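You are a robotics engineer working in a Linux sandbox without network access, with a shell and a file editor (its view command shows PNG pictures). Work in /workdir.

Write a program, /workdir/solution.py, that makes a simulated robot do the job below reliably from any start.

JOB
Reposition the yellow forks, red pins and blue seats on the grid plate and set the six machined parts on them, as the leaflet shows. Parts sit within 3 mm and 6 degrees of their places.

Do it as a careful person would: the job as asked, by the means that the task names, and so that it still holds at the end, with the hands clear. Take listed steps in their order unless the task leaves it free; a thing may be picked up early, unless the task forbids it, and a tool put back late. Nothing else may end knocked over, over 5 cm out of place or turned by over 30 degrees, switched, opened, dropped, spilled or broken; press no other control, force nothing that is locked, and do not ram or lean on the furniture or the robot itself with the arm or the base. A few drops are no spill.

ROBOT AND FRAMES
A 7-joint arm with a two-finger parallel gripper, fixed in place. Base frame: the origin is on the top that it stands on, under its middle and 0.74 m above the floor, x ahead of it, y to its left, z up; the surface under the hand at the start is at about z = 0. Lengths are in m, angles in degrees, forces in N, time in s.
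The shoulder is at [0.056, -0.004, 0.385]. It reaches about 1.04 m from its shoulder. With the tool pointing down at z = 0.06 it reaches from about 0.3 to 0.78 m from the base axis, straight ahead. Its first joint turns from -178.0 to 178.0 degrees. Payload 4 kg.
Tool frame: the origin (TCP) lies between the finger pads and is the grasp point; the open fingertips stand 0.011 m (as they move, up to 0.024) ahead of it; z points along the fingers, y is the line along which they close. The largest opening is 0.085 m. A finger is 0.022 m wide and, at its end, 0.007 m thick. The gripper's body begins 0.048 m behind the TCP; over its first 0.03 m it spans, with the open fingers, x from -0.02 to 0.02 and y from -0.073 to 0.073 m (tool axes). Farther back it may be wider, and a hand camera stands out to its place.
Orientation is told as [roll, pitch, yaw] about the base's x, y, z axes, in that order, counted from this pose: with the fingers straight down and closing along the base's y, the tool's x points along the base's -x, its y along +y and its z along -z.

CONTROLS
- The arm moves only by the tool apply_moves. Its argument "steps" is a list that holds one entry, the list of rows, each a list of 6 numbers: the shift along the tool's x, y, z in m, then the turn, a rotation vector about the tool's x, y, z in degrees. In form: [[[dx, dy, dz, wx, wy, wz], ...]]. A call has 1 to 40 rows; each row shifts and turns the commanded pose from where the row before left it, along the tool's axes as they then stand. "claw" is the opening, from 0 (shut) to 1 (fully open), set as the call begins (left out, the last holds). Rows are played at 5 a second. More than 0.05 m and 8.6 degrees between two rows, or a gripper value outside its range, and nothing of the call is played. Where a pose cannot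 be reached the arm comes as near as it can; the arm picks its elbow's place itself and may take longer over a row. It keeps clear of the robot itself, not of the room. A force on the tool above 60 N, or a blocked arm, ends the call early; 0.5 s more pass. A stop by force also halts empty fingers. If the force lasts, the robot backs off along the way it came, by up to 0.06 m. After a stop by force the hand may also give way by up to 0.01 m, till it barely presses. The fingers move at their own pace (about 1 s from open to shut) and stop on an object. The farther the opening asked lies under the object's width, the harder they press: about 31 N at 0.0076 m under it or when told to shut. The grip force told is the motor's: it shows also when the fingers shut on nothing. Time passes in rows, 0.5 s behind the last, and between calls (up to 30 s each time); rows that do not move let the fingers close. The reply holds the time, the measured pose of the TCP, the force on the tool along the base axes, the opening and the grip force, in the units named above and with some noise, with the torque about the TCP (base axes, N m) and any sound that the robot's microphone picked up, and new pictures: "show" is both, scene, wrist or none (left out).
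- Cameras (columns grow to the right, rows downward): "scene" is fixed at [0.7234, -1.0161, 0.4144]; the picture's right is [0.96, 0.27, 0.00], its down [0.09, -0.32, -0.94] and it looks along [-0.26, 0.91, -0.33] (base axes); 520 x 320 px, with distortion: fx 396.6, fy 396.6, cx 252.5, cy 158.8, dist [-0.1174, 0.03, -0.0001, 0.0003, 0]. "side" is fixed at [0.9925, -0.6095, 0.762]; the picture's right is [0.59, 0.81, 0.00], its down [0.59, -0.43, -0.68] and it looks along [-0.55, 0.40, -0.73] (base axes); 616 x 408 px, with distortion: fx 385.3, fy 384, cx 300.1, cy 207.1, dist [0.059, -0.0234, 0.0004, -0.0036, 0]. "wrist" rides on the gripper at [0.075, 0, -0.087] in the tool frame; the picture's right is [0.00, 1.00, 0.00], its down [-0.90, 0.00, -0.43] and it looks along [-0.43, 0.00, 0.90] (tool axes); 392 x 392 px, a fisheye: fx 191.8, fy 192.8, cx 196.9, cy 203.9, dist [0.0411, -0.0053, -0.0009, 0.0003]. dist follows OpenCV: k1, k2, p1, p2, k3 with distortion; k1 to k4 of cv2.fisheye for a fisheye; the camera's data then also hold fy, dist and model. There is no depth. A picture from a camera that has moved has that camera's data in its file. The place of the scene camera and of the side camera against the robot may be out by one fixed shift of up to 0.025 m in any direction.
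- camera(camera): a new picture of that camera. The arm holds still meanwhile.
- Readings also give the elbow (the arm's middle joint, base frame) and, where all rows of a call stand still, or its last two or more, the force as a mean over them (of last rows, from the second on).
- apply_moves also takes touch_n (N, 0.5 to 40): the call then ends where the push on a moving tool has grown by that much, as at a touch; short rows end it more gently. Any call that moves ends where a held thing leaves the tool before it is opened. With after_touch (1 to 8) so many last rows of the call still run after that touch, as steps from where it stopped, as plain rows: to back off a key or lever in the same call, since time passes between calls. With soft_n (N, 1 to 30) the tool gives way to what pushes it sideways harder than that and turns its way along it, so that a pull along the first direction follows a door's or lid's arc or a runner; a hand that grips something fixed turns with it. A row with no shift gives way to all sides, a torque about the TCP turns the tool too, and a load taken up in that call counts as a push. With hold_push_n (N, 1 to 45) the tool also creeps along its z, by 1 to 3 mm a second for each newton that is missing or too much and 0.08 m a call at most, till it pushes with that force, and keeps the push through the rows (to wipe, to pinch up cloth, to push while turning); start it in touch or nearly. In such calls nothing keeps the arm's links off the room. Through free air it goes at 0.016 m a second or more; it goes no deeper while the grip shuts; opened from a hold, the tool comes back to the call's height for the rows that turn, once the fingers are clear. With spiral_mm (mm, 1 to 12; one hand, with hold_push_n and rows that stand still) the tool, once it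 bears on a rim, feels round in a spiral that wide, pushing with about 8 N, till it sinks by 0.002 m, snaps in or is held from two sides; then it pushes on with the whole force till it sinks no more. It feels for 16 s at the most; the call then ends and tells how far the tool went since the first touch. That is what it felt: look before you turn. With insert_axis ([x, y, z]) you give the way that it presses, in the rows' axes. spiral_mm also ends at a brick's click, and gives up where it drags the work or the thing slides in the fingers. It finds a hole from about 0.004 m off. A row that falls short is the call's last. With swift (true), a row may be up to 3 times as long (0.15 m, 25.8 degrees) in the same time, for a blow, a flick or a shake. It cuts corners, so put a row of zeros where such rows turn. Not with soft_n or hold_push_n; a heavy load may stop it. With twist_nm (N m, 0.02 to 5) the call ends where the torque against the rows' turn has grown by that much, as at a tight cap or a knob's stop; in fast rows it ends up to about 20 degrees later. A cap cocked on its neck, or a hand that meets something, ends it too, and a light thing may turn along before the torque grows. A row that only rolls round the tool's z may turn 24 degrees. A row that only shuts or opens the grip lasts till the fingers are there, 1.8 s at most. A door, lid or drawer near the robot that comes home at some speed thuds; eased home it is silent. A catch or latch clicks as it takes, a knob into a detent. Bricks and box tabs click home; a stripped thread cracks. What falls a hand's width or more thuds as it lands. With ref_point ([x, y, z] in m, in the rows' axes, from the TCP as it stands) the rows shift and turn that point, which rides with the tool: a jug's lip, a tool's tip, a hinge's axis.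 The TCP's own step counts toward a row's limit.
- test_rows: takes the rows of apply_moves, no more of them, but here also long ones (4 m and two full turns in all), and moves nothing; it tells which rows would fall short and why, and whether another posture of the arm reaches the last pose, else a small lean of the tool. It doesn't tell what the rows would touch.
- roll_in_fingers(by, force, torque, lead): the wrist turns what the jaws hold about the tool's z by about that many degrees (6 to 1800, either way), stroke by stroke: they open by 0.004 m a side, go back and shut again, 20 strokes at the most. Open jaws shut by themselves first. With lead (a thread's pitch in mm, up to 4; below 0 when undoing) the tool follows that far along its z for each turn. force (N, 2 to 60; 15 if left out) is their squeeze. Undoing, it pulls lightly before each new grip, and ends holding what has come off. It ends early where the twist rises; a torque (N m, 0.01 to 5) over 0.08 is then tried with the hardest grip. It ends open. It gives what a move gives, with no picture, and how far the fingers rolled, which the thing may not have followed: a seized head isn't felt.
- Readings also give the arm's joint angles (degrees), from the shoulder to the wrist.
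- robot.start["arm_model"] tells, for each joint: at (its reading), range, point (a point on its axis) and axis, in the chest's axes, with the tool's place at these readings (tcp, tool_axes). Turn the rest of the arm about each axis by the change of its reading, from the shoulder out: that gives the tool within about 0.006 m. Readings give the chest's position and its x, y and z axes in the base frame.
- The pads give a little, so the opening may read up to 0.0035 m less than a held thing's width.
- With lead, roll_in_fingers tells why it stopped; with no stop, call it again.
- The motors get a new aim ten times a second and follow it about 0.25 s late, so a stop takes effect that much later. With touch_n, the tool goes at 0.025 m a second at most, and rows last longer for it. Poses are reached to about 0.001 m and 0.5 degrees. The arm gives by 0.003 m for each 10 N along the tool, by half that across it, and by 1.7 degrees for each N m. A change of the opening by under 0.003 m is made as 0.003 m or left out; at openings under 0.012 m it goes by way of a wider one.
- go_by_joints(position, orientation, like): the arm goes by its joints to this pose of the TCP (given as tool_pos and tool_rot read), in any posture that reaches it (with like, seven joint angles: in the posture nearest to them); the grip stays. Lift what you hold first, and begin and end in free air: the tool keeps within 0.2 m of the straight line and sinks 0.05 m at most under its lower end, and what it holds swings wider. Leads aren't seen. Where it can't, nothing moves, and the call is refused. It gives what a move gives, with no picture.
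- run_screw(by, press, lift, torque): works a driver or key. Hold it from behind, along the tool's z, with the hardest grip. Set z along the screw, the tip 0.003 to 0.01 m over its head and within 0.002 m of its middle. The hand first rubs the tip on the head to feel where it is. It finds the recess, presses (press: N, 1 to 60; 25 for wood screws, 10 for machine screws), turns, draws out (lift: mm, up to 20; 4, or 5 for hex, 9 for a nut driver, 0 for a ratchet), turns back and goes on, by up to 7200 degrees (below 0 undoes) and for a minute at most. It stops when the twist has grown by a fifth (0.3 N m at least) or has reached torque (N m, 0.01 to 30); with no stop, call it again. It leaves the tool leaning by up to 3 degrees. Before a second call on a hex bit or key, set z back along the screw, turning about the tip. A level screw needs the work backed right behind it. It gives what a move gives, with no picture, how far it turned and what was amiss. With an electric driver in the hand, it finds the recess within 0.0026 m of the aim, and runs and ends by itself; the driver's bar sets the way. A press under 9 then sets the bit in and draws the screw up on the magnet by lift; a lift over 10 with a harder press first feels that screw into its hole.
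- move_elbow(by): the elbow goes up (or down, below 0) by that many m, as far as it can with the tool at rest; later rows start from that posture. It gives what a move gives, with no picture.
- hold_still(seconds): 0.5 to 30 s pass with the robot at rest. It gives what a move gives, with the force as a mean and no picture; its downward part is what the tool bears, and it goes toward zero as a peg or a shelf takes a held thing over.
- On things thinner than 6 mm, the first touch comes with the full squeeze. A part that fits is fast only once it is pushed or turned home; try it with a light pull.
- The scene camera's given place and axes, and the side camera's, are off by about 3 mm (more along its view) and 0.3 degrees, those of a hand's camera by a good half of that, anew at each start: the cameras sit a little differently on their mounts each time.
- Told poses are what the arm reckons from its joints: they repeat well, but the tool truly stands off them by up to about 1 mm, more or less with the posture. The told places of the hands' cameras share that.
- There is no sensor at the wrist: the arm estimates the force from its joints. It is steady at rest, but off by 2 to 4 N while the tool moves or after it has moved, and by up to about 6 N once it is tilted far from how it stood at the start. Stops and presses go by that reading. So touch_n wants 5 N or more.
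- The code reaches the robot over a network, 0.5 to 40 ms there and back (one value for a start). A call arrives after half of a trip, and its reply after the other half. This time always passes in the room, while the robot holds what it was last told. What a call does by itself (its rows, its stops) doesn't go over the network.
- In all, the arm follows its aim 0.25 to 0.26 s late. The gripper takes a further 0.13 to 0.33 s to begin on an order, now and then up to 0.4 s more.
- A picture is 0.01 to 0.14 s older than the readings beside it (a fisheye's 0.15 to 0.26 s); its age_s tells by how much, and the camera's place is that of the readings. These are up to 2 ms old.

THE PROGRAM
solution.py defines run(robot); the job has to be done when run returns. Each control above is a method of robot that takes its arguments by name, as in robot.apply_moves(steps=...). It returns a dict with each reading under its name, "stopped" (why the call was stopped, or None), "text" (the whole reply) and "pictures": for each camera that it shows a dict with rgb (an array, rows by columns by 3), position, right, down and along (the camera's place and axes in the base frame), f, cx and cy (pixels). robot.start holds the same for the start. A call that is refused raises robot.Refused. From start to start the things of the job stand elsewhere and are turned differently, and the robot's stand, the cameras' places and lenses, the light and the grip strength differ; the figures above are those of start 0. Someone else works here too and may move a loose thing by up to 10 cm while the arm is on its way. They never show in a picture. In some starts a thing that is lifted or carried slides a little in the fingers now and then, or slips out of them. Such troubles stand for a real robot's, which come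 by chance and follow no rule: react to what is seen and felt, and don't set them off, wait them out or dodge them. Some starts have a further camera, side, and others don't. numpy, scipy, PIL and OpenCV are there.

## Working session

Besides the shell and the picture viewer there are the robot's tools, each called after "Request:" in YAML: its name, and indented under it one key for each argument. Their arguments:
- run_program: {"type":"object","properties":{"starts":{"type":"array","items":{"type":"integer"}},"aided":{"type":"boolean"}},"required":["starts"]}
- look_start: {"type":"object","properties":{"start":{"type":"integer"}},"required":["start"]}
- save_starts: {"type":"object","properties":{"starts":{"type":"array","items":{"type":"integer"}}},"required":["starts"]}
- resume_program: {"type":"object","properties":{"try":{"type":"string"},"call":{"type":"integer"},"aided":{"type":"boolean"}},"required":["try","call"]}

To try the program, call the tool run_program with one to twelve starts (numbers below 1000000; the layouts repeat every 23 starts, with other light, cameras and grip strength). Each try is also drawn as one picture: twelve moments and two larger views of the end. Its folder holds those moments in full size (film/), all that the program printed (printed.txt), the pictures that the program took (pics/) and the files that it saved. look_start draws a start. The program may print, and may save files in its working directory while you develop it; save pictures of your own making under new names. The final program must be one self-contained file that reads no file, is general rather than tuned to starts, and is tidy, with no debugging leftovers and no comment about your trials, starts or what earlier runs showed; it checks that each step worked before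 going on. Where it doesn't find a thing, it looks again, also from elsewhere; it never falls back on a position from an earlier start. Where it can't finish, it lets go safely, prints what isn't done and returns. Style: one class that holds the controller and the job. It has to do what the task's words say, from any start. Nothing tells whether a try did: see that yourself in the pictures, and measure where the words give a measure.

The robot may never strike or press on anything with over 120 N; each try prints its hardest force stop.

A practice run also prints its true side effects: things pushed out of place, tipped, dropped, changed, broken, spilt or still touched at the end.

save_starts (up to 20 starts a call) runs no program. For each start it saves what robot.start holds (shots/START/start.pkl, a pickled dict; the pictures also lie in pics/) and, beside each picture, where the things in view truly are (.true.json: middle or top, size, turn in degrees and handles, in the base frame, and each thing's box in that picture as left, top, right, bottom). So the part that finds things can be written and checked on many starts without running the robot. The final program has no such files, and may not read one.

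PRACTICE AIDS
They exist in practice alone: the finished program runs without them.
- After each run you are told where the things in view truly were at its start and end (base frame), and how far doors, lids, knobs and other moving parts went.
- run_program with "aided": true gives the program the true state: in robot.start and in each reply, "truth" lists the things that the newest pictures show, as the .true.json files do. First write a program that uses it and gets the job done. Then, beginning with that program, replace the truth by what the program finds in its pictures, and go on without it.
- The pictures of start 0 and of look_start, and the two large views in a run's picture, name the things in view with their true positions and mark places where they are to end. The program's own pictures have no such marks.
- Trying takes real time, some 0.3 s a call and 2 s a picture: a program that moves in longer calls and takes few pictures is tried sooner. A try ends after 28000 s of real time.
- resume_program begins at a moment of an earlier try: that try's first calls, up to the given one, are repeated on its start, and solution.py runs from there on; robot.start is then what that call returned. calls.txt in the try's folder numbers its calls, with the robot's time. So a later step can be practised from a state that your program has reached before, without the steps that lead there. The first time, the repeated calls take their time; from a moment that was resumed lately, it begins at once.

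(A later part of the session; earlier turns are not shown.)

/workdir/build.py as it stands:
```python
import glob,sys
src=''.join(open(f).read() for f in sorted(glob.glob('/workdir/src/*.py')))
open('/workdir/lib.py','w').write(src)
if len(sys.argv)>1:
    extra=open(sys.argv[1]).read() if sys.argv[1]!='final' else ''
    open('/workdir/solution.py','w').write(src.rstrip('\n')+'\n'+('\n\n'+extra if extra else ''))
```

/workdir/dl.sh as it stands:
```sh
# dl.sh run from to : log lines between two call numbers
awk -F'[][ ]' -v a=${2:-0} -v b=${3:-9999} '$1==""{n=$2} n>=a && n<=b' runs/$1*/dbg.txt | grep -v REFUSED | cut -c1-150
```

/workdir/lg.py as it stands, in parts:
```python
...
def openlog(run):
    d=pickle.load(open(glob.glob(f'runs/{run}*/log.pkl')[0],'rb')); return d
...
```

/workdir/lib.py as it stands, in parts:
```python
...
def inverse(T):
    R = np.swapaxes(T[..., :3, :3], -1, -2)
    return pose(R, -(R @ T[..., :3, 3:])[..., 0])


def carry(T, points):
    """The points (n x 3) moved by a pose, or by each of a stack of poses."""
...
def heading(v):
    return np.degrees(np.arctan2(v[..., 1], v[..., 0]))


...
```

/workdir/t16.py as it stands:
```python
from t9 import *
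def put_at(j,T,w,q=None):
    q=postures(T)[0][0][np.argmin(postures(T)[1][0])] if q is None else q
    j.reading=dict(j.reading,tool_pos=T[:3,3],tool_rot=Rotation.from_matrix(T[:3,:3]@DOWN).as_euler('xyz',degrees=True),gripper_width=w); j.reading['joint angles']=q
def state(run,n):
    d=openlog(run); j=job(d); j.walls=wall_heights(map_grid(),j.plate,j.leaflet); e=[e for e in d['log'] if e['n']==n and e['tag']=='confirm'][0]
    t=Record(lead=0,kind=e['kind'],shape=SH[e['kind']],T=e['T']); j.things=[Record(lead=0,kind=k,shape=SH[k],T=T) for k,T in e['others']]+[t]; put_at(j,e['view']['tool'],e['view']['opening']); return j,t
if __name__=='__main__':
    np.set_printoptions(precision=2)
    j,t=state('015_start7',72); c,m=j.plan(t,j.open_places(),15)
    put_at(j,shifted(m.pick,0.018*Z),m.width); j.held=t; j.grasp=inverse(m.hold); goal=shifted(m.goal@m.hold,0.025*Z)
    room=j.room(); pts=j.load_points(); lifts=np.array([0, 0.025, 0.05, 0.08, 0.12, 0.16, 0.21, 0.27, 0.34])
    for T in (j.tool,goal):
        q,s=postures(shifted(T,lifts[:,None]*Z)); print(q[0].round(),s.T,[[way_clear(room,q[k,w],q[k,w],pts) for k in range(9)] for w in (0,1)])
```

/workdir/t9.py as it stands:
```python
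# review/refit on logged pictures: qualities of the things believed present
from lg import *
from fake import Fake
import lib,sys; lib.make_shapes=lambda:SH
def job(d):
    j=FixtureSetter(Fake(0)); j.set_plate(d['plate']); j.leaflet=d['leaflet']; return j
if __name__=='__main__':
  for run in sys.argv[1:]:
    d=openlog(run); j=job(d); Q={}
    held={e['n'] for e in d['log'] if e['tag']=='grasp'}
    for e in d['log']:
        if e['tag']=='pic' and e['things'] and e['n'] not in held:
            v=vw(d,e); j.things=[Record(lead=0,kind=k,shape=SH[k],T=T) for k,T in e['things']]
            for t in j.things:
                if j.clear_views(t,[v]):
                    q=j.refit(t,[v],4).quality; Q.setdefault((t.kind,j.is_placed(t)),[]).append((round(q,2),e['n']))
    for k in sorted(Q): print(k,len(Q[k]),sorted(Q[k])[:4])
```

Request:
run_program:
  starts: [127,128,129,130,131,132,133,134,135,136,137,138]
  aided: true

```text
start 127: the program ran to its end; ended at 1214 s after 659 calls; force stops 0; side effects: fx pin2 on the floor; picture: runs/032_start127/film.png
truly, at the start (base frame, m): yellow fork middle [0.19, 0.399, 0.018], turned 74.0 degrees; yellow fork middle [0.25, 0.241, 0.045], turned 180.0 degrees; red locating pin middle [0.332, 0.057, 0.024], turned 77.0 degrees; red locating pin middle [0.449, 0.046, 0.012], turned 5.0 degrees; red locating pin middle [0.472, 0.403, 0.012], turned 6.0 degrees; red locating pin middle [0.168, 0.317, 0.024], turned -26.0 degrees; blue seat middle [0.383, 0.367, 0.018], turned 126.0 degrees; blue seat middle [0.778, 0.379, 0.018], turned 88.0 degrees; blue seat middle [0.266, 0.047, 0.019], turned 3.0 degrees; brass shaft middle [0.66, 0.411, 0.012], turned 38.0 degrees; pillow block middle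 [0.522, 0.472, 0.022], turned -111.0 degrees; black tie bar middle [0.692, 0.163, 0.008], turned 141.0 degrees; brass bush middle [0.258, 0.509, 0.02], turned 74.0 degrees; steel bush middle [0.314, 0.373, 0.02], turned 140.0 degrees; nylon bush middle [0.124, 0.423, 0.02], turned -112.0 degrees
truly, at the end (base frame, m): yellow fork middle [0.464, 0.155, 0.045], turned -90.0 degrees; yellow fork middle [0.576, 0.155, 0.045], turned 90.0 degrees; red locating pin middle [0.58, 0.305, 0.031], turned -160.0 degrees; red locating pin middle [0.52, 0.305, 0.031], turned 34.0 degrees; red locating pin middle [0.085, 1.118, -0.728], turned 39.0 degrees; red locating pin middle [0.46, 0.305, 0.031], turned 105.0 degrees; blue seat middle [0.383, 0.367, 0.018], turned 126.0 degrees; blue seat middle [0.778, 0.379, 0.018], turned 88.0 degrees; blue seat middle [0.266, 0.047, 0.019], turned 3.0 degrees; brass shaft middle [0.66, 0.411, 0.012], turned 38.0 degrees; pillow block middle [0.522, 0.472, 0.022], turned -111.0 degrees; black tie bar middle [0.692, 0.163, 0.008], turned 141.0 degrees; brass bush middle [0.258, 0.509, 0.02], turned 74.0 degrees; steel bush middle [0.314, 0.373, 0.02], turned 140.0 degrees; nylon bush middle [0.124, 0.423, 0.02], turned -112.0 degrees; leaflet middle [0.366, -0.076, 0.133], turned 178.0 degrees
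Trying again: the fork slipped.
Trying again: the pin slipped.
Trying again: the pin slipped.
Stopping: a pin is nowhere to be seen.
Not done: pin at D2, seat at E4, seat at F3, seat at G4, pillow block at A1-B1, tie bar at C1-D2, shaft at A3-C4, brass bush at E4, steel bush at F3, nylon bush at G4.

start 128: the program ran to its end; ended at 1388 s after 683 calls; force stops 0; side effects: none; picture: runs/032_start128/film.png
truly, at the start (base frame, m): yellow fork middle [0.458, 0.32, 0.041], turned 138.0 degrees; yellow fork middle [0.315, 0.317, 0.041], turned 148.0 degrees; red locating pin middle [0.693, 0.221, 0.024], turned 169.0 degrees; red locating pin middle [0.651, 0.012, 0.024], turned 11.0 degrees; red locating pin middle [0.145, 0.4, 0.024], turned 164.0 degrees; red locating pin middle [0.688, 0.273, 0.024], turned -161.0 degrees; blue seat middle [0.705, 0.099, 0.018], turned -20.0 degrees; blue seat middle [0.57, 0.195, 0.025], turned 180.0 degrees; blue seat middle [0.278, -0.001, 0.019], turned -180.0 degrees; brass shaft middle [0.78, 0.108, 0.012], turned 112.0 degrees; pillow block middle [0.766, 0.251, 0.022], turned -108.0 degrees; black tie bar middle [0.672, 0.403, 0.008], turned -111.0 degrees; brass bush middle [0.097, 0.319, 0.02], turned 86.0 degrees; steel bush middle [0.332, 0.397, 0.02], turned 86.0 degrees; nylon bush middle [0.393, -0.004, 0.02], turned -55.0 degrees
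truly, at the end (base frame, m): yellow fork middle [0.514, 0.105, 0.045], turned -90.0 degrees; yellow fork middle [0.626, 0.104, 0.045], turned 90.0 degrees; red locating pin middle [0.57, 0.254, 0.031], turned 169.0 degrees; red locating pin middle [0.45, 0.195, 0.031], turned -132.0 degrees; red locating pin middle [0.51, 0.255, 0.031], turned -27.0 degrees; red locating pin middle [0.63, 0.254, 0.031], turned -89.0 degrees; blue seat middle [0.39, 0.075, 0.025], turned 146.0 degrees; blue seat middle [0.33, 0.135, 0.025], turned 73.0 degrees; blue seat middle [0.27, 0.075, 0.025], turned -96.0 degrees; brass shaft middle [0.569, 0.105, 0.066], turned 0.0 degrees; pillow block middle [0.601, 0.254, 0.058], turned 179.0 degrees; black tie bar middle [0.481, 0.225, 0.044], turned 45.0 degrees; brass bush middle [0.39, 0.075, 0.052], turned 35.0 degrees; steel bush middle [0.331, 0.136, 0.052], turned -174.0 degrees; nylon bush middle [0.271, 0.076, 0.052], turned -97.0 degrees; leaflet middle [0.423, -0.151, 0.133], turned 180.0 degrees
Trying again: the fork slipped.
Trying again: the fork slipped.
Trying again: the pin slipped.
Trying again: the pin slipped.
Trying again: the seat slipped.
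Trying again: the seat slipped.
Trying again: the seat slipped.
Trying again: the pillow block slipped.
Trying again: the tie bar slipped.
Trying again: the brass bush slipped.
Trying again: the steel bush slipped.
All is in place.

start 129: the program ran to its end; ended at 597 s after 317 calls; force stops 0; side effects: none; picture: runs/032_start129/film.png
truly, at the start (base frame, m): yellow fork middle [0.3, 0.301, 0.045], turned -180.0 degrees; yellow fork middle [0.3, 0.241, 0.045], turned -180.0 degrees; red locating pin middle [0.644, 0.045, 0.024], turned 18.0 degrees; red locating pin middle [0.45, 0.185, 0.031], turned 180.0 degrees; red locating pin middle [0.465, 0.39, 0.024], turned -93.0 degrees; red locating pin middle [0.091, 0.347, 0.024], turned 95.0 degrees; blue seat middle [0.584, 0.374, 0.019], turned 4.0 degrees; blue seat middle [0.728, 0.122, 0.018], turned -93.0 degrees; blue seat middle [0.406, 0.396, 0.018], turned -11.0 degrees; brass shaft middle [0.712, 0.286, 0.012], turned 100.0 degrees; pillow block middle [0.905, 0.307, 0.022], turned 157.0 degrees; black tie bar middle [0.886, 0.102, 0.008], turned -161.0 degrees; brass bush middle [0.208, 0.286, 0.02], turned 47.0 degrees; steel bush middle [0.143, 0.208, 0.02], turned 141.0 degrees; nylon bush middle [0.321, 0.428, 0.02], turned -99.0 degrees; leaflet middle [0.358, -0.098, 0.133], turned 176.0 degrees
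truly, at the end (base frame, m): yellow fork middle [0.514, 0.155, 0.045], turned -90.0 degrees; yellow fork middle [0.626, 0.155, 0.045], turned 90.0 degrees; red locating pin middle [0.51, 0.305, 0.031], turned 49.0 degrees; red locating pin middle [0.63, 0.305, 0.031], turned -90.0 degrees; red locating pin middle [0.45, 0.245, 0.031], turned -63.0 degrees; red locating pin middle [0.57, 0.305, 0.031], turned 81.0 degrees; blue seat middle [0.39, 0.125, 0.025], turned 159.0 degrees; blue seat middle [0.33, 0.185, 0.025], turned -167.0 degrees; blue seat middle [0.27, 0.125, 0.025], turned -55.0 degrees; brass shaft middle [0.57, 0.154, 0.066], turned 0.0 degrees; pillow block middle [0.601, 0.305, 0.058], turned 180.0 degrees; black tie bar middle [0.481, 0.276, 0.044], turned 45.0 degrees; brass bush middle [0.39, 0.126, 0.052], turned 107.0 degrees; steel bush middle [0.33, 0.185, 0.052], turned 95.0 degrees; nylon bush middle [0.271, 0.125, 0.052], turned -156.0 degrees; leaflet middle [0.358, -0.098, 0.133], turned 176.0 degrees
Trying again: the shaft slipped.
All is in place.

start 130: the program ran to its end; ended at 2589 s after 1048 calls; force stops 0; side effects: none; picture: runs/032_start130/film.png
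truly, at the start (base frame, m): yellow fork middle [0.2, 0.251, 0.045], turned 180.0 degrees; yellow fork middle [0.291, 0.411, 0.018], turned 34.0 degrees; red locating pin middle [0.177, 0.309, 0.024], turned 56.0 degrees; red locating pin middle [0.593, 0.267, 0.024], turned -45.0 degrees; red locating pin middle [0.23, 0.135, 0.031], turned -9.0 degrees; red locating pin middle [0.449, 0.306, 0.024], turned -3.0 degrees; blue seat middle [0.641, 0.168, 0.018], turned -1.0 degrees; blue seat middle [0.415, 0.004, 0.019], turned 177.0 degrees; blue seat middle [0.492, 0.017, 0.018], turned -109.0 degrees; brass shaft middle [0.737, 0.259, 0.012], turned -14.0 degrees; pillow block middle [0.649, -0.038, 0.022], turned -70.0 degrees; black tie bar middle [0.655, 0.103, 0.008], turned -169.0 degrees; brass bush middle [0.11, 0.398, 0.02], turned 145.0 degrees; steel bush middle [-0.063, 0.338, 0.02], turned -90.0 degrees; nylon bush middle [-0.005, 0.267, 0.02], turned 90.0 degrees; leaflet middle [0.345, -0.127, 0.133], turned -179.0 degrees
truly, at the end (base frame, m): yellow fork middle [0.414, 0.105, 0.045], turned -90.0 degrees; yellow fork middle [0.526, 0.105, 0.045], turned 90.0 degrees; red locating pin middle [0.47, 0.255, 0.031], turned 103.0 degrees; red locating pin middle [0.35, 0.195, 0.031], turned -46.0 degrees; red locating pin middle [0.53, 0.255, 0.031], turned 65.0 degrees; red locating pin middle [0.41, 0.255, 0.031], turned -63.0 degrees; blue seat middle [0.17, 0.075, 0.025], turned 73.0 degrees; blue seat middle [0.29, 0.075, 0.025], turned 155.0 degrees; blue seat middle [0.23, 0.135, 0.025], turned -124.0 degrees; brass shaft middle [0.47, 0.105, 0.066], turned 180.0 degrees; pillow block middle [0.5, 0.256, 0.058], turned 0.0 degrees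; black tie bar middle [0.38, 0.225, 0.044], turned -135.0 degrees; brass bush middle [0.291, 0.076, 0.052], turned 161.0 degrees; steel bush middle [0.23, 0.136, 0.052], turned -60.0 degrees; nylon bush middle [0.164, 0.08, 0.054], turned 24.0 degrees; leaflet middle [0.345, -0.127, 0.133], turned -179.0 degrees
Trying again: the seat slipped.
Trying again: the pillow block slipped.
Trying again: the nylon bush slipped.
Stopping: the nylon bush would not go on.
Not done: nylon bush at G4.

start 131: the program ran to its end; ended at 1356 s after 683 calls; force stops 0; side effects: none; picture: runs/032_start131/film.png
truly, at the start (base frame, m): yellow fork middle [0.35, 0.201, 0.045], turned 180.0 degrees; yellow fork middle [0.35, 0.141, 0.045], turned 180.0 degrees; red locating pin middle [0.36, -0.023, 0.024], turned 123.0 degrees; red locating pin middle [0.5, 0.085, 0.031], turned 180.0 degrees; red locating pin middle [0.337, 0.265, 0.024], turned -61.0 degrees; red locating pin middle [0.299, -0.073, 0.012], turned -173.0 degrees; blue seat middle [0.741, 0.071, 0.018], turned 22.0 degrees; blue seat middle [0.588, 0.279, 0.019], turned 180.0 degrees; blue seat middle [0.499, 0.296, 0.018], turned 15.0 degrees; brass shaft middle [0.823, 0.051, 0.012], turned 95.0 degrees; pillow block middle [0.722, 0.357, 0.022], turned 29.0 degrees; black tie bar middle [0.779, 0.172, 0.008], turned -42.0 degrees; brass bush middle [0.421, 0.364, 0.02], turned 42.0 degrees; steel bush middle [0.231, 0.19, 0.02], turned -102.0 degrees; nylon bush middle [0.42, 0.275, 0.02], turned -66.0 degrees; leaflet middle [0.547, -0.177, 0.133], turned -177.0 degrees
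truly, at the end (base frame, m): yellow fork middle [0.564, 0.055, 0.045], turned -90.0 degrees; yellow fork middle [0.676, 0.055, 0.045], turned 90.0 degrees; red locating pin middle [0.62, 0.205, 0.031], turned -162.0 degrees; red locating pin middle [0.5, 0.145, 0.031], turned 164.0 degrees; red locating pin middle [0.56, 0.205, 0.031], turned 21.0 degrees; red locating pin middle [0.68, 0.205, 0.031], turned 141.0 degrees; blue seat middle [0.38, 0.085, 0.025], turned 30.0 degrees; blue seat middle [0.44, 0.025, 0.025], turned -8.0 degrees; blue seat middle [0.32, 0.025, 0.025], turned 108.0 degrees; brass shaft middle [0.619, 0.056, 0.066], turned -180.0 degrees; pillow block middle [0.651, 0.206, 0.058], turned -1.0 degrees; black tie bar middle [0.53, 0.176, 0.044], turned -135.0 degrees; brass bush middle [0.44, 0.025, 0.052], turned -175.0 degrees; steel bush middle [0.38, 0.086, 0.052], turned -72.0 degrees; nylon bush middle [0.32, 0.025, 0.052], turned -143.0 degrees; leaflet middle [0.547, -0.177, 0.133], turned -177.0 degrees
Trying again: the pin slipped.
Trying again: the pin slipped.
Trying again: the pin slipped.
Trying again: the seat slipped.
Trying again: the seat slipped.
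Trying again: the seat slipped.
Trying again: the seat slipped.
Trying again: the seat slipped.
Trying again: the shaft slipped.
Trying again: the brass bush slipped.
All is in place.

start 132: the program ran to its end; ended at 1732 s after 840 calls; force stops 0; side effects: none; picture: runs/032_start132/film.png
truly, at the start (base frame, m): yellow fork middle [0.661, 0.143, 0.029], turned 0.0 degrees; yellow fork middle [0.578, 0.116, 0.018], turned -77.0 degrees; red locating pin middle [0.537, 0.472, 0.012], turned 0.0 degrees; red locating pin middle [0.446, 0.07, 0.024], turned -55.0 degrees; red locating pin middle [0.429, 0.137, 0.024], turned 126.0 degrees; red locating pin middle [0.243, 0.292, 0.012], turned 100.0 degrees; blue seat middle [0.335, 0.445, 0.019], turned 174.0 degrees; blue seat middle [0.221, 0.472, 0.018], turned -50.0 degrees; blue seat middle [0.672, 0.436, 0.018], turned -160.0 degrees; brass shaft middle [0.068, 0.281, 0.012], turned -48.0 degrees; pillow block middle [0.323, 0.007, 0.022], turned -6.0 degrees; black tie bar middle [0.196, 0.275, 0.008], turned -113.0 degrees; brass bush middle [0.786, 0.195, 0.02], turned 29.0 degrees; steel bush middle [0.83, 0.31, 0.02], turned -6.0 degrees; nylon bush middle [0.793, 0.027, 0.02], turned -114.0 degrees
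truly, at the end (base frame, m): yellow fork middle [0.436, 0.346, 0.045], turned 90.0 degrees; yellow fork middle [0.324, 0.345, 0.045], turned -90.0 degrees; red locating pin middle [0.5, 0.255, 0.031], turned -56.0 degrees; red locating pin middle [0.38, 0.195, 0.031], turned -57.0 degrees; red locating pin middle [0.44, 0.195, 0.031], turned 64.0 degrees; red locating pin middle [0.32, 0.196, 0.031], turned 169.0 degrees; blue seat middle [0.398, 0.571, 0.021], turned 134.0 degrees; blue seat middle [0.62, 0.315, 0.025], turned -67.0 degrees; blue seat middle [0.56, 0.375, 0.025], turned -43.0 degrees; brass shaft middle [0.068, 0.281, 0.012], turned -48.0 degrees; pillow block middle [0.323, 0.007, 0.022], turned -6.0 degrees; black tie bar middle [0.196, 0.275, 0.008], turned -113.0 degrees; brass bush middle [0.786, 0.195, 0.02], turned 29.0 degrees; steel bush middle [0.83, 0.31, 0.02], turned -6.0 degrees; nylon bush middle [0.793, 0.027, 0.02], turned -114.0 degrees; leaflet middle [0.59, 0.589, 0.133], turned -5.0 degrees
Trying again: the fork slipped.
Trying again: the fork slipped.
Trying again: the fork slipped.
Trying again: the fork slipped.
Trying again: the fork slipped.
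Trying again: the pin slipped.
Trying again: the pin slipped.
Trying again: the pin slipped.
Trying again: the pin slipped.
Trying again: the seat slipped.
Trying again: the seat slipped.
Stopping: a seat is nowhere to be seen.
Not done: seat at G4, pillow block at A1-B1, tie bar at C1-D2, shaft at A3-C4, brass bush at E4, steel bush at F3, nylon bush at G4.

start 133: the program ran to its end; ended at 1011 s after 505 calls; force stops 0; side effects: none; picture: runs/032_start133/film.png
truly, at the start (base frame, m): yellow fork middle [0.577, -0.43, 0.018], turned -40.0 degrees; yellow fork middle [0.365, -0.19, 0.027], turned -28.0 degrees; red locating pin middle [0.384, 0.013, 0.024], turned 166.0 degrees; red locating pin middle [0.69, -0.055, 0.012], turned 136.0 degrees; red locating pin middle [0.567, 0.031, 0.024], turned 174.0 degrees; red locating pin middle [0.493, -0.285, 0.024], turned 170.0 degrees; blue seat middle [0.321, 0.151, 0.018], turned 76.0 degrees; blue seat middle [0.484, 0.135, 0.019], turned -146.0 degrees; blue seat middle [0.259, -0.152, 0.018], turned 134.0 degrees; brass shaft middle [0.346, 0.068, 0.012], turned 43.0 degrees; pillow block middle [0.185, -0.071, 0.022], turned -89.0 degrees; black tie bar middle [0.259, 0.011, 0.008], turned -31.0 degrees; brass bush middle [0.646, -0.543, 0.02], turned -87.0 degrees; steel bush middle [0.84, -0.341, 0.02], turned -55.0 degrees; nylon bush middle [0.398, -0.348, 0.02], turned 115.0 degrees; leaflet middle [0.718, 0.087, 0.133], turned -44.0 degrees
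truly, at the end (base frame, m): yellow fork middle [0.473, 0.015, 0.045], turned -135.0 degrees; yellow fork middle [0.552, -0.065, 0.045], turned 45.0 degrees; red locating pin middle [0.448, -0.173, 0.031], turned 33.0 degrees; red locating pin middle [0.533, -0.173, 0.031], turned 50.0 degrees; red locating pin middle [0.407, -0.131, 0.031], turned -65.0 degrees; red locating pin middle [0.365, -0.089, 0.031], turned 108.0 degrees; blue seat middle [0.746, -0.215, 0.025], turned -60.0 degrees; blue seat middle [0.662, -0.216, 0.025], turned -82.0 degrees; blue seat middle [0.661, -0.131, 0.025], turned 57.0 degrees; brass shaft middle [0.513, -0.025, 0.066], turned -45.0 degrees; pillow block middle [0.386, -0.11, 0.058], turned -44.0 degrees; black tie bar middle [0.491, -0.173, 0.044], turned 180.0 degrees; brass bush middle [0.662, -0.131, 0.052], turned -88.0 degrees; steel bush middle [0.662, -0.216, 0.052], turned -70.0 degrees; nylon bush middle [0.747, -0.215, 0.052], turned -171.0 degrees; leaflet middle [0.718, 0.087, 0.133], turned -44.0 degrees
Trying again: the fork slipped.
Trying again: the fork slipped.
Trying again: the grip on the fork failed.
Trying again: the pin slipped.
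Trying again: the pin slipped.
Trying again: the seat slipped.
Trying again: the seat slipped.
Trying again: the seat slipped.
All is in place.

start 134: the program ran to its end; ended at 1289 s after 533 calls; force stops 0; side effects: none; picture: runs/032_start134/film.png
truly, at the start (base frame, m): yellow fork middle [0.606, 0.032, 0.018], turned -143.0 degrees; yellow fork middle [0.7, 0.209, 0.045], turned 0.0 degrees; red locating pin middle [0.294, 0.058, 0.024], turned 33.0 degrees; red locating pin middle [0.313, 0.14, 0.024], turned -72.0 degrees; red locating pin middle [0.625, -0.06, 0.012], turned 168.0 degrees; red locating pin middle [0.884, 0.213, 0.024], turned 17.0 degrees; blue seat middle [0.42, 0.083, 0.018], turned 60.0 degrees; blue seat middle [0.37, 0.401, 0.019], turned 178.0 degrees; blue seat middle [0.291, 0.255, 0.019], turned 91.0 degrees; brass shaft middle [0.093, 0.331, 0.012], turned 91.0 degrees; pillow block middle [0.406, 0.013, 0.022], turned 16.0 degrees; black tie bar middle [0.218, 0.294, 0.008], turned 120.0 degrees; brass bush middle [0.784, 0.202, 0.02], turned 135.0 degrees; steel bush middle [0.744, -0.04, 0.02], turned 135.0 degrees; nylon bush middle [0.753, 0.096, 0.02], turned -167.0 degrees; leaflet middle [0.664, 0.476, 0.133], turned 2.0 degrees
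truly, at the end (base frame, m): yellow fork middle [0.556, 0.409, 0.027], turned -51.0 degrees; yellow fork middle [0.486, 0.295, 0.045], turned 90.0 degrees; red locating pin middle [0.294, 0.058, 0.024], turned 33.0 degrees; red locating pin middle [0.313, 0.14, 0.024], turned -72.0 degrees; red locating pin middle [0.625, -0.06, 0.012], turned 168.0 degrees; red locating pin middle [0.884, 0.213, 0.024], turned 17.0 degrees; blue seat middle [0.42, 0.083, 0.018], turned 60.0 degrees; blue seat middle [0.37, 0.401, 0.019], turned 178.0 degrees; blue seat middle [0.291, 0.255, 0.019], turned 91.0 degrees; brass shaft middle [0.093, 0.331, 0.012], turned 91.0 degrees; pillow block middle [0.406, 0.013, 0.022], turned 16.0 degrees; black tie bar middle [0.218, 0.294, 0.008], turned 120.0 degrees; brass bush middle [0.784, 0.202, 0.02], turned 135.0 degrees; steel bush middle [0.744, -0.04, 0.02], turned 135.0 degrees; nylon bush middle [0.753, 0.096, 0.02], turned -167.0 degrees; leaflet middle [0.688, 0.528, 0.133], turned -11.0 degrees
Trying again: the fork slipped.
Trying again: the fork slipped.
Stopping: the fork would not go on.
Not done: fork at A3-A4, pin at A1, pin at B1, pin at C1, pin at D2, seat at E4, seat at F3, seat at G4, pillow block at A1-B1, tie bar at C1-D2, shaft at A3-C4, brass bush at E4, steel bush at F3, nylon bush at G4.

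start 135: the program ran to its end; ended at 1728 s after 820 calls; force stops 0; side effects: none; picture: runs/032_start135/film.png
truly, at the start (base frame, m): yellow fork middle [0.448, 0.479, 0.018], turned -37.0 degrees; yellow fork middle [0.074, 0.362, 0.018], turned 13.0 degrees; red locating pin middle [0.602, 0.057, 0.024], turned -172.0 degrees; red locating pin middle [0.604, 0.414, 0.024], turned -174.0 degrees; red locating pin middle [0.528, 0.04, 0.012], turned -4.0 degrees; red locating pin middle [0.224, 0.365, 0.024], turned -99.0 degrees; blue seat middle [0.745, 0.259, 0.018], turned 74.0 degrees; blue seat middle [0.282, 0.363, 0.018], turned -176.0 degrees; blue seat middle [0.602, 0.386, 0.019], turned -177.0 degrees; brass shaft middle [0.698, 0.117, 0.012], turned -118.0 degrees; pillow block middle [0.853, 0.173, 0.022], turned -17.0 degrees; black tie bar middle [0.779, 0.339, 0.008], turned 12.0 degrees; brass bush middle [0.507, 0.391, 0.02], turned -5.0 degrees; steel bush middle [0.164, 0.088, 0.02], turned 144.0 degrees; nylon bush middle [0.304, 0.046, 0.02], turned 148.0 degrees
truly, at the end (base frame, m): yellow fork middle [0.514, 0.155, 0.045], turned -90.0 degrees; yellow fork middle [0.626, 0.155, 0.045], turned 90.0 degrees; red locating pin middle [0.571, 0.305, 0.031], turned 124.0 degrees; red locating pin middle [0.51, 0.305, 0.031], turned 132.0 degrees; red locating pin middle [0.45, 0.245, 0.031], turned -93.0 degrees; red locating pin middle [0.63, 0.304, 0.031], turned -71.0 degrees; blue seat middle [0.27, 0.125, 0.025], turned -17.0 degrees; blue seat middle [0.33, 0.185, 0.025], turned 130.0 degrees; blue seat middle [0.39, 0.125, 0.025], turned 41.0 degrees; brass shaft middle [0.569, 0.154, 0.066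], turned 0.0 degrees; pillow block middle [0.601, 0.305, 0.058], turned -1.0 degrees; black tie bar middle [0.481, 0.276, 0.044], turned -135.0 degrees; brass bush middle [0.39, 0.125, 0.052], turned 176.0 degrees; steel bush middle [0.33, 0.186, 0.052], turned -96.0 degrees; nylon bush middle [0.27, 0.125, 0.052], turned -151.0 degrees; leaflet middle [0.581, -0.095, 0.133], turned 177.0 degrees
Trying again: the fork slipped.
Trying again: the fork slipped.
Trying again: the fork slipped.
Trying again: the fork slipped.
Trying again: the fork slipped.
Trying again: the fork slipped.
Trying again: the fork slipped.
Trying again: the pin slipped.
Trying again: the pin slipped.
Trying again: the shaft slipped.
Trying again: the shaft slipped.
Trying again: the pin slipped.
Trying again: the seat slipped.
Trying again: the seat slipped.
Trying again: the shaft slipped.
Trying again: the nylon bush slipped.
All is in place.

start 136: the program ran to its end; ended at 2074 s after 991 calls; force stops 0; side effects: none; picture: runs/032_start136/film.png
truly, at the start (base frame, m): yellow fork middle [0.399, 0.363, 0.011], turned 174.0 degrees; yellow fork middle [0.35, 0.191, 0.045], turned 180.0 degrees; red locating pin middle [0.732, 0.072, 0.024], turned -100.0 degrees; red locating pin middle [0.261, 0.25, 0.024], turned -155.0 degrees; red locating pin middle [0.633, 0.332, 0.024], turned -128.0 degrees; red locating pin middle [0.695, -0.019, 0.012], turned 10.0 degrees; blue seat middle [0.76, 0.168, 0.019], turned -84.0 degrees; blue seat middle [0.953, 0.261, 0.018], turned 89.0 degrees; blue seat middle [0.55, 0.327, 0.019], turned 0.0 degrees; brass shaft middle [0.903, 0.012, 0.012], turned 54.0 degrees; pillow block middle [0.859, 0.313,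 0.022], turned 111.0 degrees; black tie bar middle [0.772, -0.033, 0.008], turned 11.0 degrees; brass bush middle [0.266, 0.126, 0.02], turned -106.0 degrees; steel bush middle [0.547, 0.015, 0.02], turned 59.0 degrees; nylon bush middle [0.322, 0.398, 0.02], turned 69.0 degrees
truly, at the end (base frame, m): yellow fork middle [0.564, 0.104, 0.045], turned -90.0 degrees; yellow fork middle [0.676, 0.105, 0.045], turned 90.0 degrees; red locating pin middle [0.62, 0.255, 0.031], turned -100.0 degrees; red locating pin middle [0.68, 0.255, 0.031], turned 10.0 degrees; red locating pin middle [0.56, 0.255, 0.031], turned -127.0 degrees; red locating pin middle [0.5, 0.194, 0.031], turned 86.0 degrees; blue seat middle [0.32, 0.074, 0.025], turned -103.0 degrees; blue seat middle [0.44, 0.075, 0.025], turned -17.0 degrees; blue seat middle [0.38, 0.135, 0.025], turned 59.0 degrees; brass shaft middle [0.903, 0.012, 0.012], turned 54.0 degrees; pillow block middle [0.65, 0.254, 0.058], turned -180.0 degrees; black tie bar middle [0.772, -0.033, 0.008], turned 11.0 degrees; brass bush middle [0.266, 0.126, 0.02], turned -106.0 degrees; steel bush middle [0.547, 0.015, 0.02], turned 59.0 degrees; nylon bush middle [0.322, 0.398, 0.02], turned 69.0 degrees; leaflet middle [0.467, -0.148, 0.133], turned 175.0 degrees
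Trying again: the fork slipped.
Trying again: the fork slipped.
Trying again: the fork slipped.
Trying again: the fork slipped.
Trying again: the pin slipped.
Trying again: the seat slipped.
Trying again: the seat slipped.
Trying again: the seat slipped.
Trying again: the pillow block slipped.
Stopping: a pin is nowhere to be seen.
Not done: pin at A1, pin at B1, pillow block at A1-B1, tie bar at C1-D2, shaft at A3-C4, brass bush at E4, steel bush at F3, nylon bush at G4.

start 137: the program ran to its end; ended at 1314 s after 690 calls; force stops 0; side effects: fx pin2 on the floor; picture: runs/032_start137/film.png
truly, at the start (base frame, m): yellow fork middle [0.25, 0.301, 0.045], turned 180.0 degrees; yellow fork middle [0.454, 0.422, 0.018], turned -14.0 degrees; red locating pin middle [0.268, 0.421, 0.024], turned -93.0 degrees; red locating pin middle [0.416, 0.459, 0.024], turned -22.0 degrees; red locating pin middle [0.266, 0.463, 0.024], turned -91.0 degrees; red locating pin middle [0.328, 0.396, 0.012], turned 2.0 degrees; blue seat middle [0.363, 0.052, 0.019], turned -180.0 degrees; blue seat middle [0.519, 0.044, 0.019], turned -177.0 degrees; blue seat middle [0.625, 0.071, 0.018], turned 58.0 degrees; brass shaft middle [0.703, 0.384, 0.012], turned -164.0 degrees; pillow block middle [0.653, 0.27, 0.022], turned 87.0 degrees; black tie bar middle [0.781, 0.25, 0.008], turned 56.0 degrees; brass bush middle [0.197, 0.438, 0.02], turned 171.0 degrees; steel bush middle [-0.003, 0.275, 0.02], turned 113.0 degrees; nylon bush middle [0.135, 0.204, 0.02], turned 162.0 degrees; leaflet middle [0.448, -0.087, 0.133], turned -179.0 degrees
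truly, at the end (base frame, m): yellow fork middle [0.576, 0.154, 0.045], turned 90.0 degrees; yellow fork middle [0.464, 0.155, 0.045], turned -90.0 degrees; red locating pin middle [0.52, 0.305, 0.031], turned 57.0 degrees; red locating pin middle [0.58, 0.305, 0.031], turned 110.0 degrees; red locating pin middle [0.732, 0.378, -0.728], turned -138.0 degrees; red locating pin middle [0.4, 0.245, 0.031], turned 88.0 degrees; blue seat middle [0.363, 0.052, 0.019], turned -180.0 degrees; blue seat middle [0.519, 0.044, 0.019], turned -177.0 degrees; blue seat middle [0.625, 0.071, 0.018], turned 58.0 degrees; brass shaft middle [0.703, 0.384, 0.012], turned -164.0 degrees; pillow block middle [0.653, 0.27, 0.022], turned 87.0 degrees; black tie bar middle [0.781, 0.25, 0.008], turned 56.0 degrees; brass bush middle [0.197, 0.438, 0.02], turned 171.0 degrees; steel bush middle [-0.003, 0.275, 0.02], turned 113.0 degrees; nylon bush middle [0.135, 0.204, 0.02], turned 162.0 degrees; leaflet middle [0.448, -0.087, 0.133], turned -179.0 degrees
Trying again: the fork slipped.
Trying again: the grip on the fork failed.
Trying again: the pin slipped.
Trying again: the pin slipped.
Trying again: the pin slipped.
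Stopping: a pin is nowhere to be seen.
Not done: pin at C1, seat at E4, seat at F3, seat at G4, pillow block at A1-B1, tie bar at C1-D2, shaft at A3-C4, brass bush at E4, steel bush at F3, nylon bush at G4.

start 138: the program ran to its end; ended at 1378 s after 668 calls; force stops 0; side effects: none; picture: runs/032_start138/film.png
truly, at the start (base frame, m): yellow fork middle [0.406, -0.347, 0.018], turned 158.0 degrees; yellow fork middle [0.494, -0.363, 0.018], turned 58.0 degrees; red locating pin middle [0.661, -0.216, 0.031], turned -60.0 degrees; red locating pin middle [0.381, 0.068, 0.012], turned 53.0 degrees; red locating pin middle [0.424, -0.255, 0.024], turned 0.0 degrees; red locating pin middle [0.815, -0.209, 0.024], turned 173.0 degrees; blue seat middle [0.386, 0.125, 0.018], turned 133.0 degrees; blue seat middle [0.687, -0.073, 0.018], turned 69.0 degrees; blue seat middle [0.373, -0.198, 0.019], turned 137.0 degrees; brass shaft middle [0.292, 0.181, 0.012], turned -55.0 degrees; pillow block middle [0.324, 0.038, 0.022], turned 30.0 degrees; black tie bar middle [0.173, -0.025, 0.008], turned -50.0 degrees; brass bush middle [0.755, -0.405, 0.02], turned -8.0 degrees; steel bush middle [0.701, -0.358, 0.02], turned 176.0 degrees; nylon bush middle [0.861, -0.316, 0.02], turned -75.0 degrees
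truly, at the end (base frame, m): yellow fork middle [0.553, -0.064, 0.045], turned 45.0 degrees; yellow fork middle [0.473, 0.015, 0.045], turned -135.0 degrees; red locating pin middle [0.406, -0.131, 0.031], turned 150.0 degrees; red locating pin middle [0.533, -0.174, 0.031], turned -33.0 degrees; red locating pin middle [0.364, -0.088, 0.031], turned -2.0 degrees; red locating pin middle [0.449, -0.173, 0.031], turned 55.0 degrees; blue seat middle [0.661, -0.131, 0.025], turned 7.0 degrees; blue seat middle [0.311, 0.542, 0.018], turned 50.0 degrees; blue seat middle [0.662, -0.216, 0.025], turned -82.0 degrees; brass shaft middle [0.292, 0.181, 0.012], turned -55.0 degrees; pillow block middle [0.324, 0.038, 0.022], turned 30.0 degrees; black tie bar middle [0.173, -0.025, 0.008], turned -50.0 degrees; brass bush middle [0.755, -0.405, 0.02], turned -8.0 degrees; steel bush middle [0.701, -0.358, 0.02], turned 176.0 degrees; nylon bush middle [0.861, -0.316, 0.02], turned -75.0 degrees; leaflet middle [0.785, 0.049, 0.133], turned -49.0 degrees
Trying again: the pin slipped.
Trying again: the seat slipped.
Trying again: the grip on the seat failed.
Trying again: the seat slipped.
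Trying again: the seat slipped.
Trying again: the seat slipped.
Stopping: a seat is nowhere to be seen.
Not done: seat at G4, pillow block at A1-B1, tie bar at C1-D2, shaft at A3-C4, brass bush at E4, steel bush at F3, nylon bush at G4.
```

```bash
cd /workdir && python3 build.py final
for s in 127 137 138 132; do echo == $s; grep -B3 -A6 -E 'DROPPED|left the tool' runs/032_start$s/dbg.txt | grep -vE 'REFUSED|^--' | tail -11 | cut -c1-150; done
```

```text
== 127
[212 t445] confirm pin q 0.74 moved 0.4 1.1 err [-0.3 -0.4 -0.9] tilt 0/0  
[231 t498] confirm pin q 0.73 moved 1.6 0.1 err [-1.  -0.2 -0.9] tilt 0/0  
[231 t498] PICK pin [167.  316.8  -0.3] tilt 7 w 24 open 33 -> ['C1'] tilt 8
[239 t515] grasp w 24.0 [-0.3  0.9 -0. ] [ 0.2  0.3 -0. ] err [ 1.  -0.2  0.4] tilt 1/0
[243 t517] DROPPED pin [465.2 302.4  61.6]
*** Trying again: the pin slipped.
[243 t520] RECOVER pin 0.0081
[250 t532] lowered [385.5 489.1  59.4] [ 0.2  0.4 -3.7]
[251 t532] confirm pin q 0.78 moved 0.8 1.2 err [ 0.7  0.6 -0.9] tilt 0/0  
[253 t536] confirm pin q 0.83 moved 0.1 0.2 err [ 0.7  0.5 -0.9] tilt 0/0  
[253 t536] PICK pin [381.7 492.5  -0.3] tilt 8 w 24 open 33 -> ['C1'] tilt 8
== 137
[151 t311] searched; missing []
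[171 t357] confirm pin q 0.57 moved 0.5 1.5 err [-0.7  1.3 -0.2] tilt 90/90  
[175 t370] confirm pin q 0.70 moved 0.2 2.4 err [-0.6  1.2 -0.2] tilt 90/90  
[175 t370] PICK pin [548.2 454.9  11.8] tilt 22 w 24 open 33 -> ['D2'] tilt 68
[181 t378] STOP go_by_joints the held thing left the tool; the commanded pose is now the measured one
[181 t378] POSTURE [56.9 69.4 -3.4 51.1 -7.3 41.5 59.7] [ 58.9  68.6  -1.   55.3 -15.1  32.2  58.5]
*** Trying again: the pin slipped.
[181 t380] RECOVER pin 0.0
[182 t382] forget pin [548.2 454.9  11.8]
[184 t385] SEARCH ['pin']
[226 t463] searched; missing ['pin']
== 138
[279 t582] SEARCH ['seat']
[287 t594] searched; missing []
[291 t605] confirm seat q 0.79 moved 1.0 1.4 err [ 2.2 -0.4 -0.1] tilt 90/90  
[291 t605] PICK seat [432.9 255.4  18.9] tilt 45 w 38 open 47 -> ['G4'] tilt 45
[298 t612] DROPPED seat [451.  220.4 160.9]
*** Trying again: the seat slipped.
[298 t616] RECOVER seat 0.0
[299 t618] forget seat [432.9 255.4  18.9]
[301 t621] SEARCH ['seat']
[340 t700] searched; missing ['seat']
[340 t700] SEARCH ['seat']
== 132
[411 t871] SEARCH ['seat']
[452 t954] searched; missing ['seat']
[457 t970] confirm seat q 0.76 moved 1.1 3.1 err [-0.2  1.1 -0.5] tilt 0/0  
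[457 t970] PICK seat [671.8 437.1  -0.3] tilt 8 w 38 open 47 -> ['E4'] tilt 8
[466 t985] DROPPED seat [559.2 375.4  78.3]
*** Trying again: the seat slipped.
[466 t989] RECOVER seat 0.0
[467 t991] forget seat [671.8 437.1  -0.3]
[469 t994] SEARCH ['seat', 'seat']
[508 t1066] searched; missing ['seat']
[513 t1083] confirm seat q 0.71 moved 0.9 3.5 err [ 1.3  0.8 -0.4] tilt 0/0  
```

```bash
cd /workdir && sh dl.sh 032_start127 253 340 | head -16; echo; sh dl.sh 032_start132 385 412; python3 - <<'EOF'
from t16 import *
np.set_printoptions(precision=0,suppress=True)
for s,p in ((127,[.085,1.118,0]),(137,[.732,.378,0]),(137,[.548,.455,0]),(138,[.311,.542,0]),(138,[.451,.22,0]),(132,[.398,.571,.02]),(134,[.556,.409,.027])):
    d=openlog('032_start%d'%s); print(s,'plate',d['plate'][:3,3]*1e3,heading(d['plate'][:3,0]).round(),'in plate',carry(inverse(d['plate']),p)*1e3,'in leaflet',carry(inverse(d['leaflet']),p)*1e3)
EOF
```

```text
[253 t536] confirm pin q 0.83 moved 0.1 0.2 err [ 0.7  0.5 -0.9] tilt 0/0  
[253 t536] PICK pin [381.7 492.5  -0.3] tilt 8 w 24 open 33 -> ['C1'] tilt 8
[259 t546] grasp w 23.7 [-0.4  0.8 -0.1] [ 0.2  0.2 -0. ] err [1.3 0.5 0. ] tilt 0/1
[261 t550] push True 3.6s [ 0.7  0.1 -0.2] F [-2.9  1.7  8.4]
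[265 t554] confirm pin q 0.60 moved 1.1 0.4 err [ 0.4  0.2 -0.6] tilt 0/0 PLACED 
[265 t554] SEARCH ['pin']
[307 t627] searched; missing ['pin']
[307 t627] SEARCH ['pin']

[389 t834] grasp w 24.0 [0.3 0.8 0.2] [ 0.2 -0.1 -0. ] err [-0.3 -1.1 -0.9] tilt 1/1
[391 t839] push True 4.1s [ 0.3  0.  -0.2] F [0.2 0.8 8.7]
[395 t843] confirm pin q 0.76 moved 0.9 0.2 err [-0.   0.2 -0.7] tilt 0/0 PLACED 
[399 t852] confirm seat q 0.73 moved 8.8 11.6 err [ 1.   0.6 -0.1] tilt 90/90  
[401 t856] confirm seat q 0.67 moved 1.4 1.8 err [ 1.6 -0.6 -0.1] tilt 90/90  
[401 t856] PICK seat [326.4 555.6  18.9] tilt 45 w 38 open 47 -> ['F3'] tilt 45
[408 t862] DROPPED seat [287.5 559.7 145. ]
*** Trying again: the seat slipped.
[408 t867] RECOVER seat 0.0
[409 t868] forget seat [326.4 555.6  18.9]
[411 t871] SEARCH ['seat']
127 plate [400. 215.  20.] 180.0 in plate [ 316. -903.  -20.] in leaflet [  312. -1091.     0.]
137 plate [399. 216.  20.] -180.0 in plate [-333. -162.  -20.] in leaflet [-291. -364.    0.]
137 plate [399. 216.  20.] -180.0 in plate [-149. -239.  -20.] in leaflet [-108. -444.    0.]
138 plate [ 555. -152.   20.] -45.0 in plate [-664.  318.  -20.] in leaflet [-683.   54.   -0.]
138 plate [ 555. -152.   20.] -45.0 in plate [-337.  189.  -20.] in leaflet [-347.  -49.   -0.]
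132 plate [500. 285.  20.] 0.0 in plate [-102.  286.    0.] in leaflet [-192.   59.   20.]
134 plate [550. 235.  20.] -0.0 in plate [  6. 174.   7.] in leaflet [-116.   33.   27.]
```

```bash
cd /workdir && grep -n -A22 'DROPPED pillow' runs/032_start136/dbg.txt | grep -v REFUSED | cut -c1-140 | head -30; echo; grep -A24 -E 'nylon bush slipped' runs/032_start130/dbg.txt | grep -v REFUSED | cut -c1-140; echo; sh dl.sh 032_start134 30 330 | head -50
```

```text
144:[469 t976] DROPPED pillow block [649.3 241.7 117.5]
145-*** Trying again: the pillow block slipped.
146-[469 t979] RECOVER pillow block 0.0
147-[470 t981] forget pillow block [848.7 262.   -0.3]
148-[472 t984] SEARCH ['pillow block']
149-[478 t992] forget pin [619.9 254.6   6.9]
150-[478 t992] forget pin [679.9 254.6   6.9]
151-[510 t1072] searched; missing ['pin', 'pin']
152-[510 t1072] SEARCH ['pin', 'pin']
153-[548 t1165] searched; missing ['pin', 'pin']
154-[548 t1165] SEARCH ['pin', 'pin']
155-[590 t1251] searched; missing ['pin', 'pin']
156-[590 t1251] SEARCH ['pin', 'pin']
157-[630 t1332] searched; missing ['pin', 'pin']
158-[630 t1332] SEARCH ['pin', 'pin']
159-[670 t1416] searched; missing ['pin']
160-[670 t1416] SEARCH ['pin']
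161-[708 t1503] forget pin [619.9 254.6   6.9]
162-[708 t1503] searched; missing ['pin', 'pin']
163-[708 t1503] SEARCH ['pin', 'pin']
164-[750 t1589] searched; missing ['pin', 'pin']
165-[750 t1589] SEARCH ['pin', 'pin']
166-[790 t1670] searched; missing ['pin', 'pin']

*** Trying again: the nylon bush slipped.
[380 t780] RECOVER nylon bush 0.0
[381 t781] forget nylon bush [ -5.  265.9  -0. ]
[383 t784] SEARCH ['nylon bush']
[397 t815] POSTURE [ 41.7  10.8  -0.5 138.9 -79.7  -1.3 -82.5] [ 43.6  10.7   1.6 138.8 -89.6  -0.9 -72.7]
[429 t876] searched; missing ['nylon bush']
[429 t876] SEARCH ['nylon bush']
[440 t908] searched; missing []
[440 t908] forget nylon bush [536.1 -45.5   0. ]
[440 t908] SEARCH ['nylon bush']
[449 t945] searched; missing []
[451 t954] confirm nylon bush q 0.33 moved 2.5 5.1 err [170.5 -16.9 -16.2] tilt 84/0  lead 0.08
[455 t977] confirm nylon bush q 0.24 moved 0.4 2.5 err [170.9 -16.9 -16.2] tilt 84/0  lead 0.05
[455 t977] forget nylon bush [460.5  39.9  33.8]
[455 t977] SEARCH ['nylon bush']
[493 t1087] searched; missing ['nylon bush']
[493 t1087] SEARCH ['nylon bush']
[504 t1114] searched; missing []
[504 t1114] DRAG nylon bush [535.8 -45.    0. ]
[512 t1151] dragged
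[512 t1151] forget nylon bush [535.8 -45.    0. ]
[512 t1151] SEARCH ['nylon bush']

[36 t100] confirm fork q 0.85 moved 1.2 0.1 err [-0.6 -0.9 -0.2] tilt 90/90  
[36 t100] PICK fork [582.7  61.3  22. ] tilt 30 w 68 open 78 -> ['A3', 'A4'] tilt 60
[43 t108] DROPPED fork [608.7  26.5 106. ]
*** Trying again: the fork slipped.
[43 t114] RECOVER fork 0.0
[44 t116] forget fork [582.7  61.3  22. ]
[46 t119] SEARCH ['fork']
[54 t130] searched; missing []
[60 t150] confirm fork q 0.79 moved 1.9 1.2 err [-0.3 -0.9 -2.1] tilt 91/90  
[60 t150] PICK fork [599.6  60.3  20.9] tilt 54 w 68 open 78 -> ['A3', 'A4'] tilt 38
[74 t170] DROPPED fork [369.8 294.9 240.9]
*** Trying again: the fork slipped.
[74 t174] RECOVER fork 0.0
[75 t176] forget fork [599.6  60.3  20.9]
[77 t179] SEARCH ['fork']
[125 t263] searched; missing ['fork']
[129 t282] confirm fork q 0.85 moved 1.1 0.1 err [ 0.3  0.2 -0.8] tilt 0/0  
[129 t282] PICK fork [700.3 205.    6.5] tilt 0 w 68 open 78 -> ['C3', 'C4'] tilt 0
[137 t298] grasp w 68.0 [-0.7  0.1  0.4] [0.2 0.  0.1] err [ 0.3 -0.2  0.4] tilt 0/0
[139 t302] push True 4.1s [0.  0.1 0.3] F [-2.4 -0.4  4.8]
[143 t306] confirm fork q 0.67 moved 0.8 0.1 err [ 0.2 -0.2 -0.5] tilt 0/0 PLACED 
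[143 t306] SEARCH ['fork']
[153 t323] searched; missing []
[153 t323] forget fork [575.  375.2  26.3]
[153 t323] SEARCH ['fork']
[202 t418] searched; missing ['fork']
[202 t418] SEARCH ['fork']
[210 t437] searched; missing []
[210 t437] DRAG fork [575.5 376.1  23.8]
[218 t472] dragged
[218 t472] forget fork [575.5 376.1  23.8]
[218 t472] SEARCH ['fork']
[230 t497] searched; missing []
[230 t497] forget fork [539.1 387.1  30.7]
[230 t497] SEARCH ['fork']
[238 t513] searched; missing []
[238 t513] DRAG fork [538.8 388.1  32. ]
[246 t539] dragged
[246 t539] forget fork [538.8 388.1  32. ]
[246 t539] SEARCH ['fork']
[254 t554] searched; missing []
[254 t554] forget fork [530.9 388.8  31.4]
[254 t554] SEARCH ['fork']
[260 t565] searched; missing []
[260 t565] DRAG fork [530.8 389.2  31.8]
[268 t592] dragged
[268 t592] forget fork [530.8 389.2  31.8]
[268 t592] SEARCH ['fork']
[276 t609] searched; missing []
[276 t609] DRAG fork [530.9 389.8  32.2]
```

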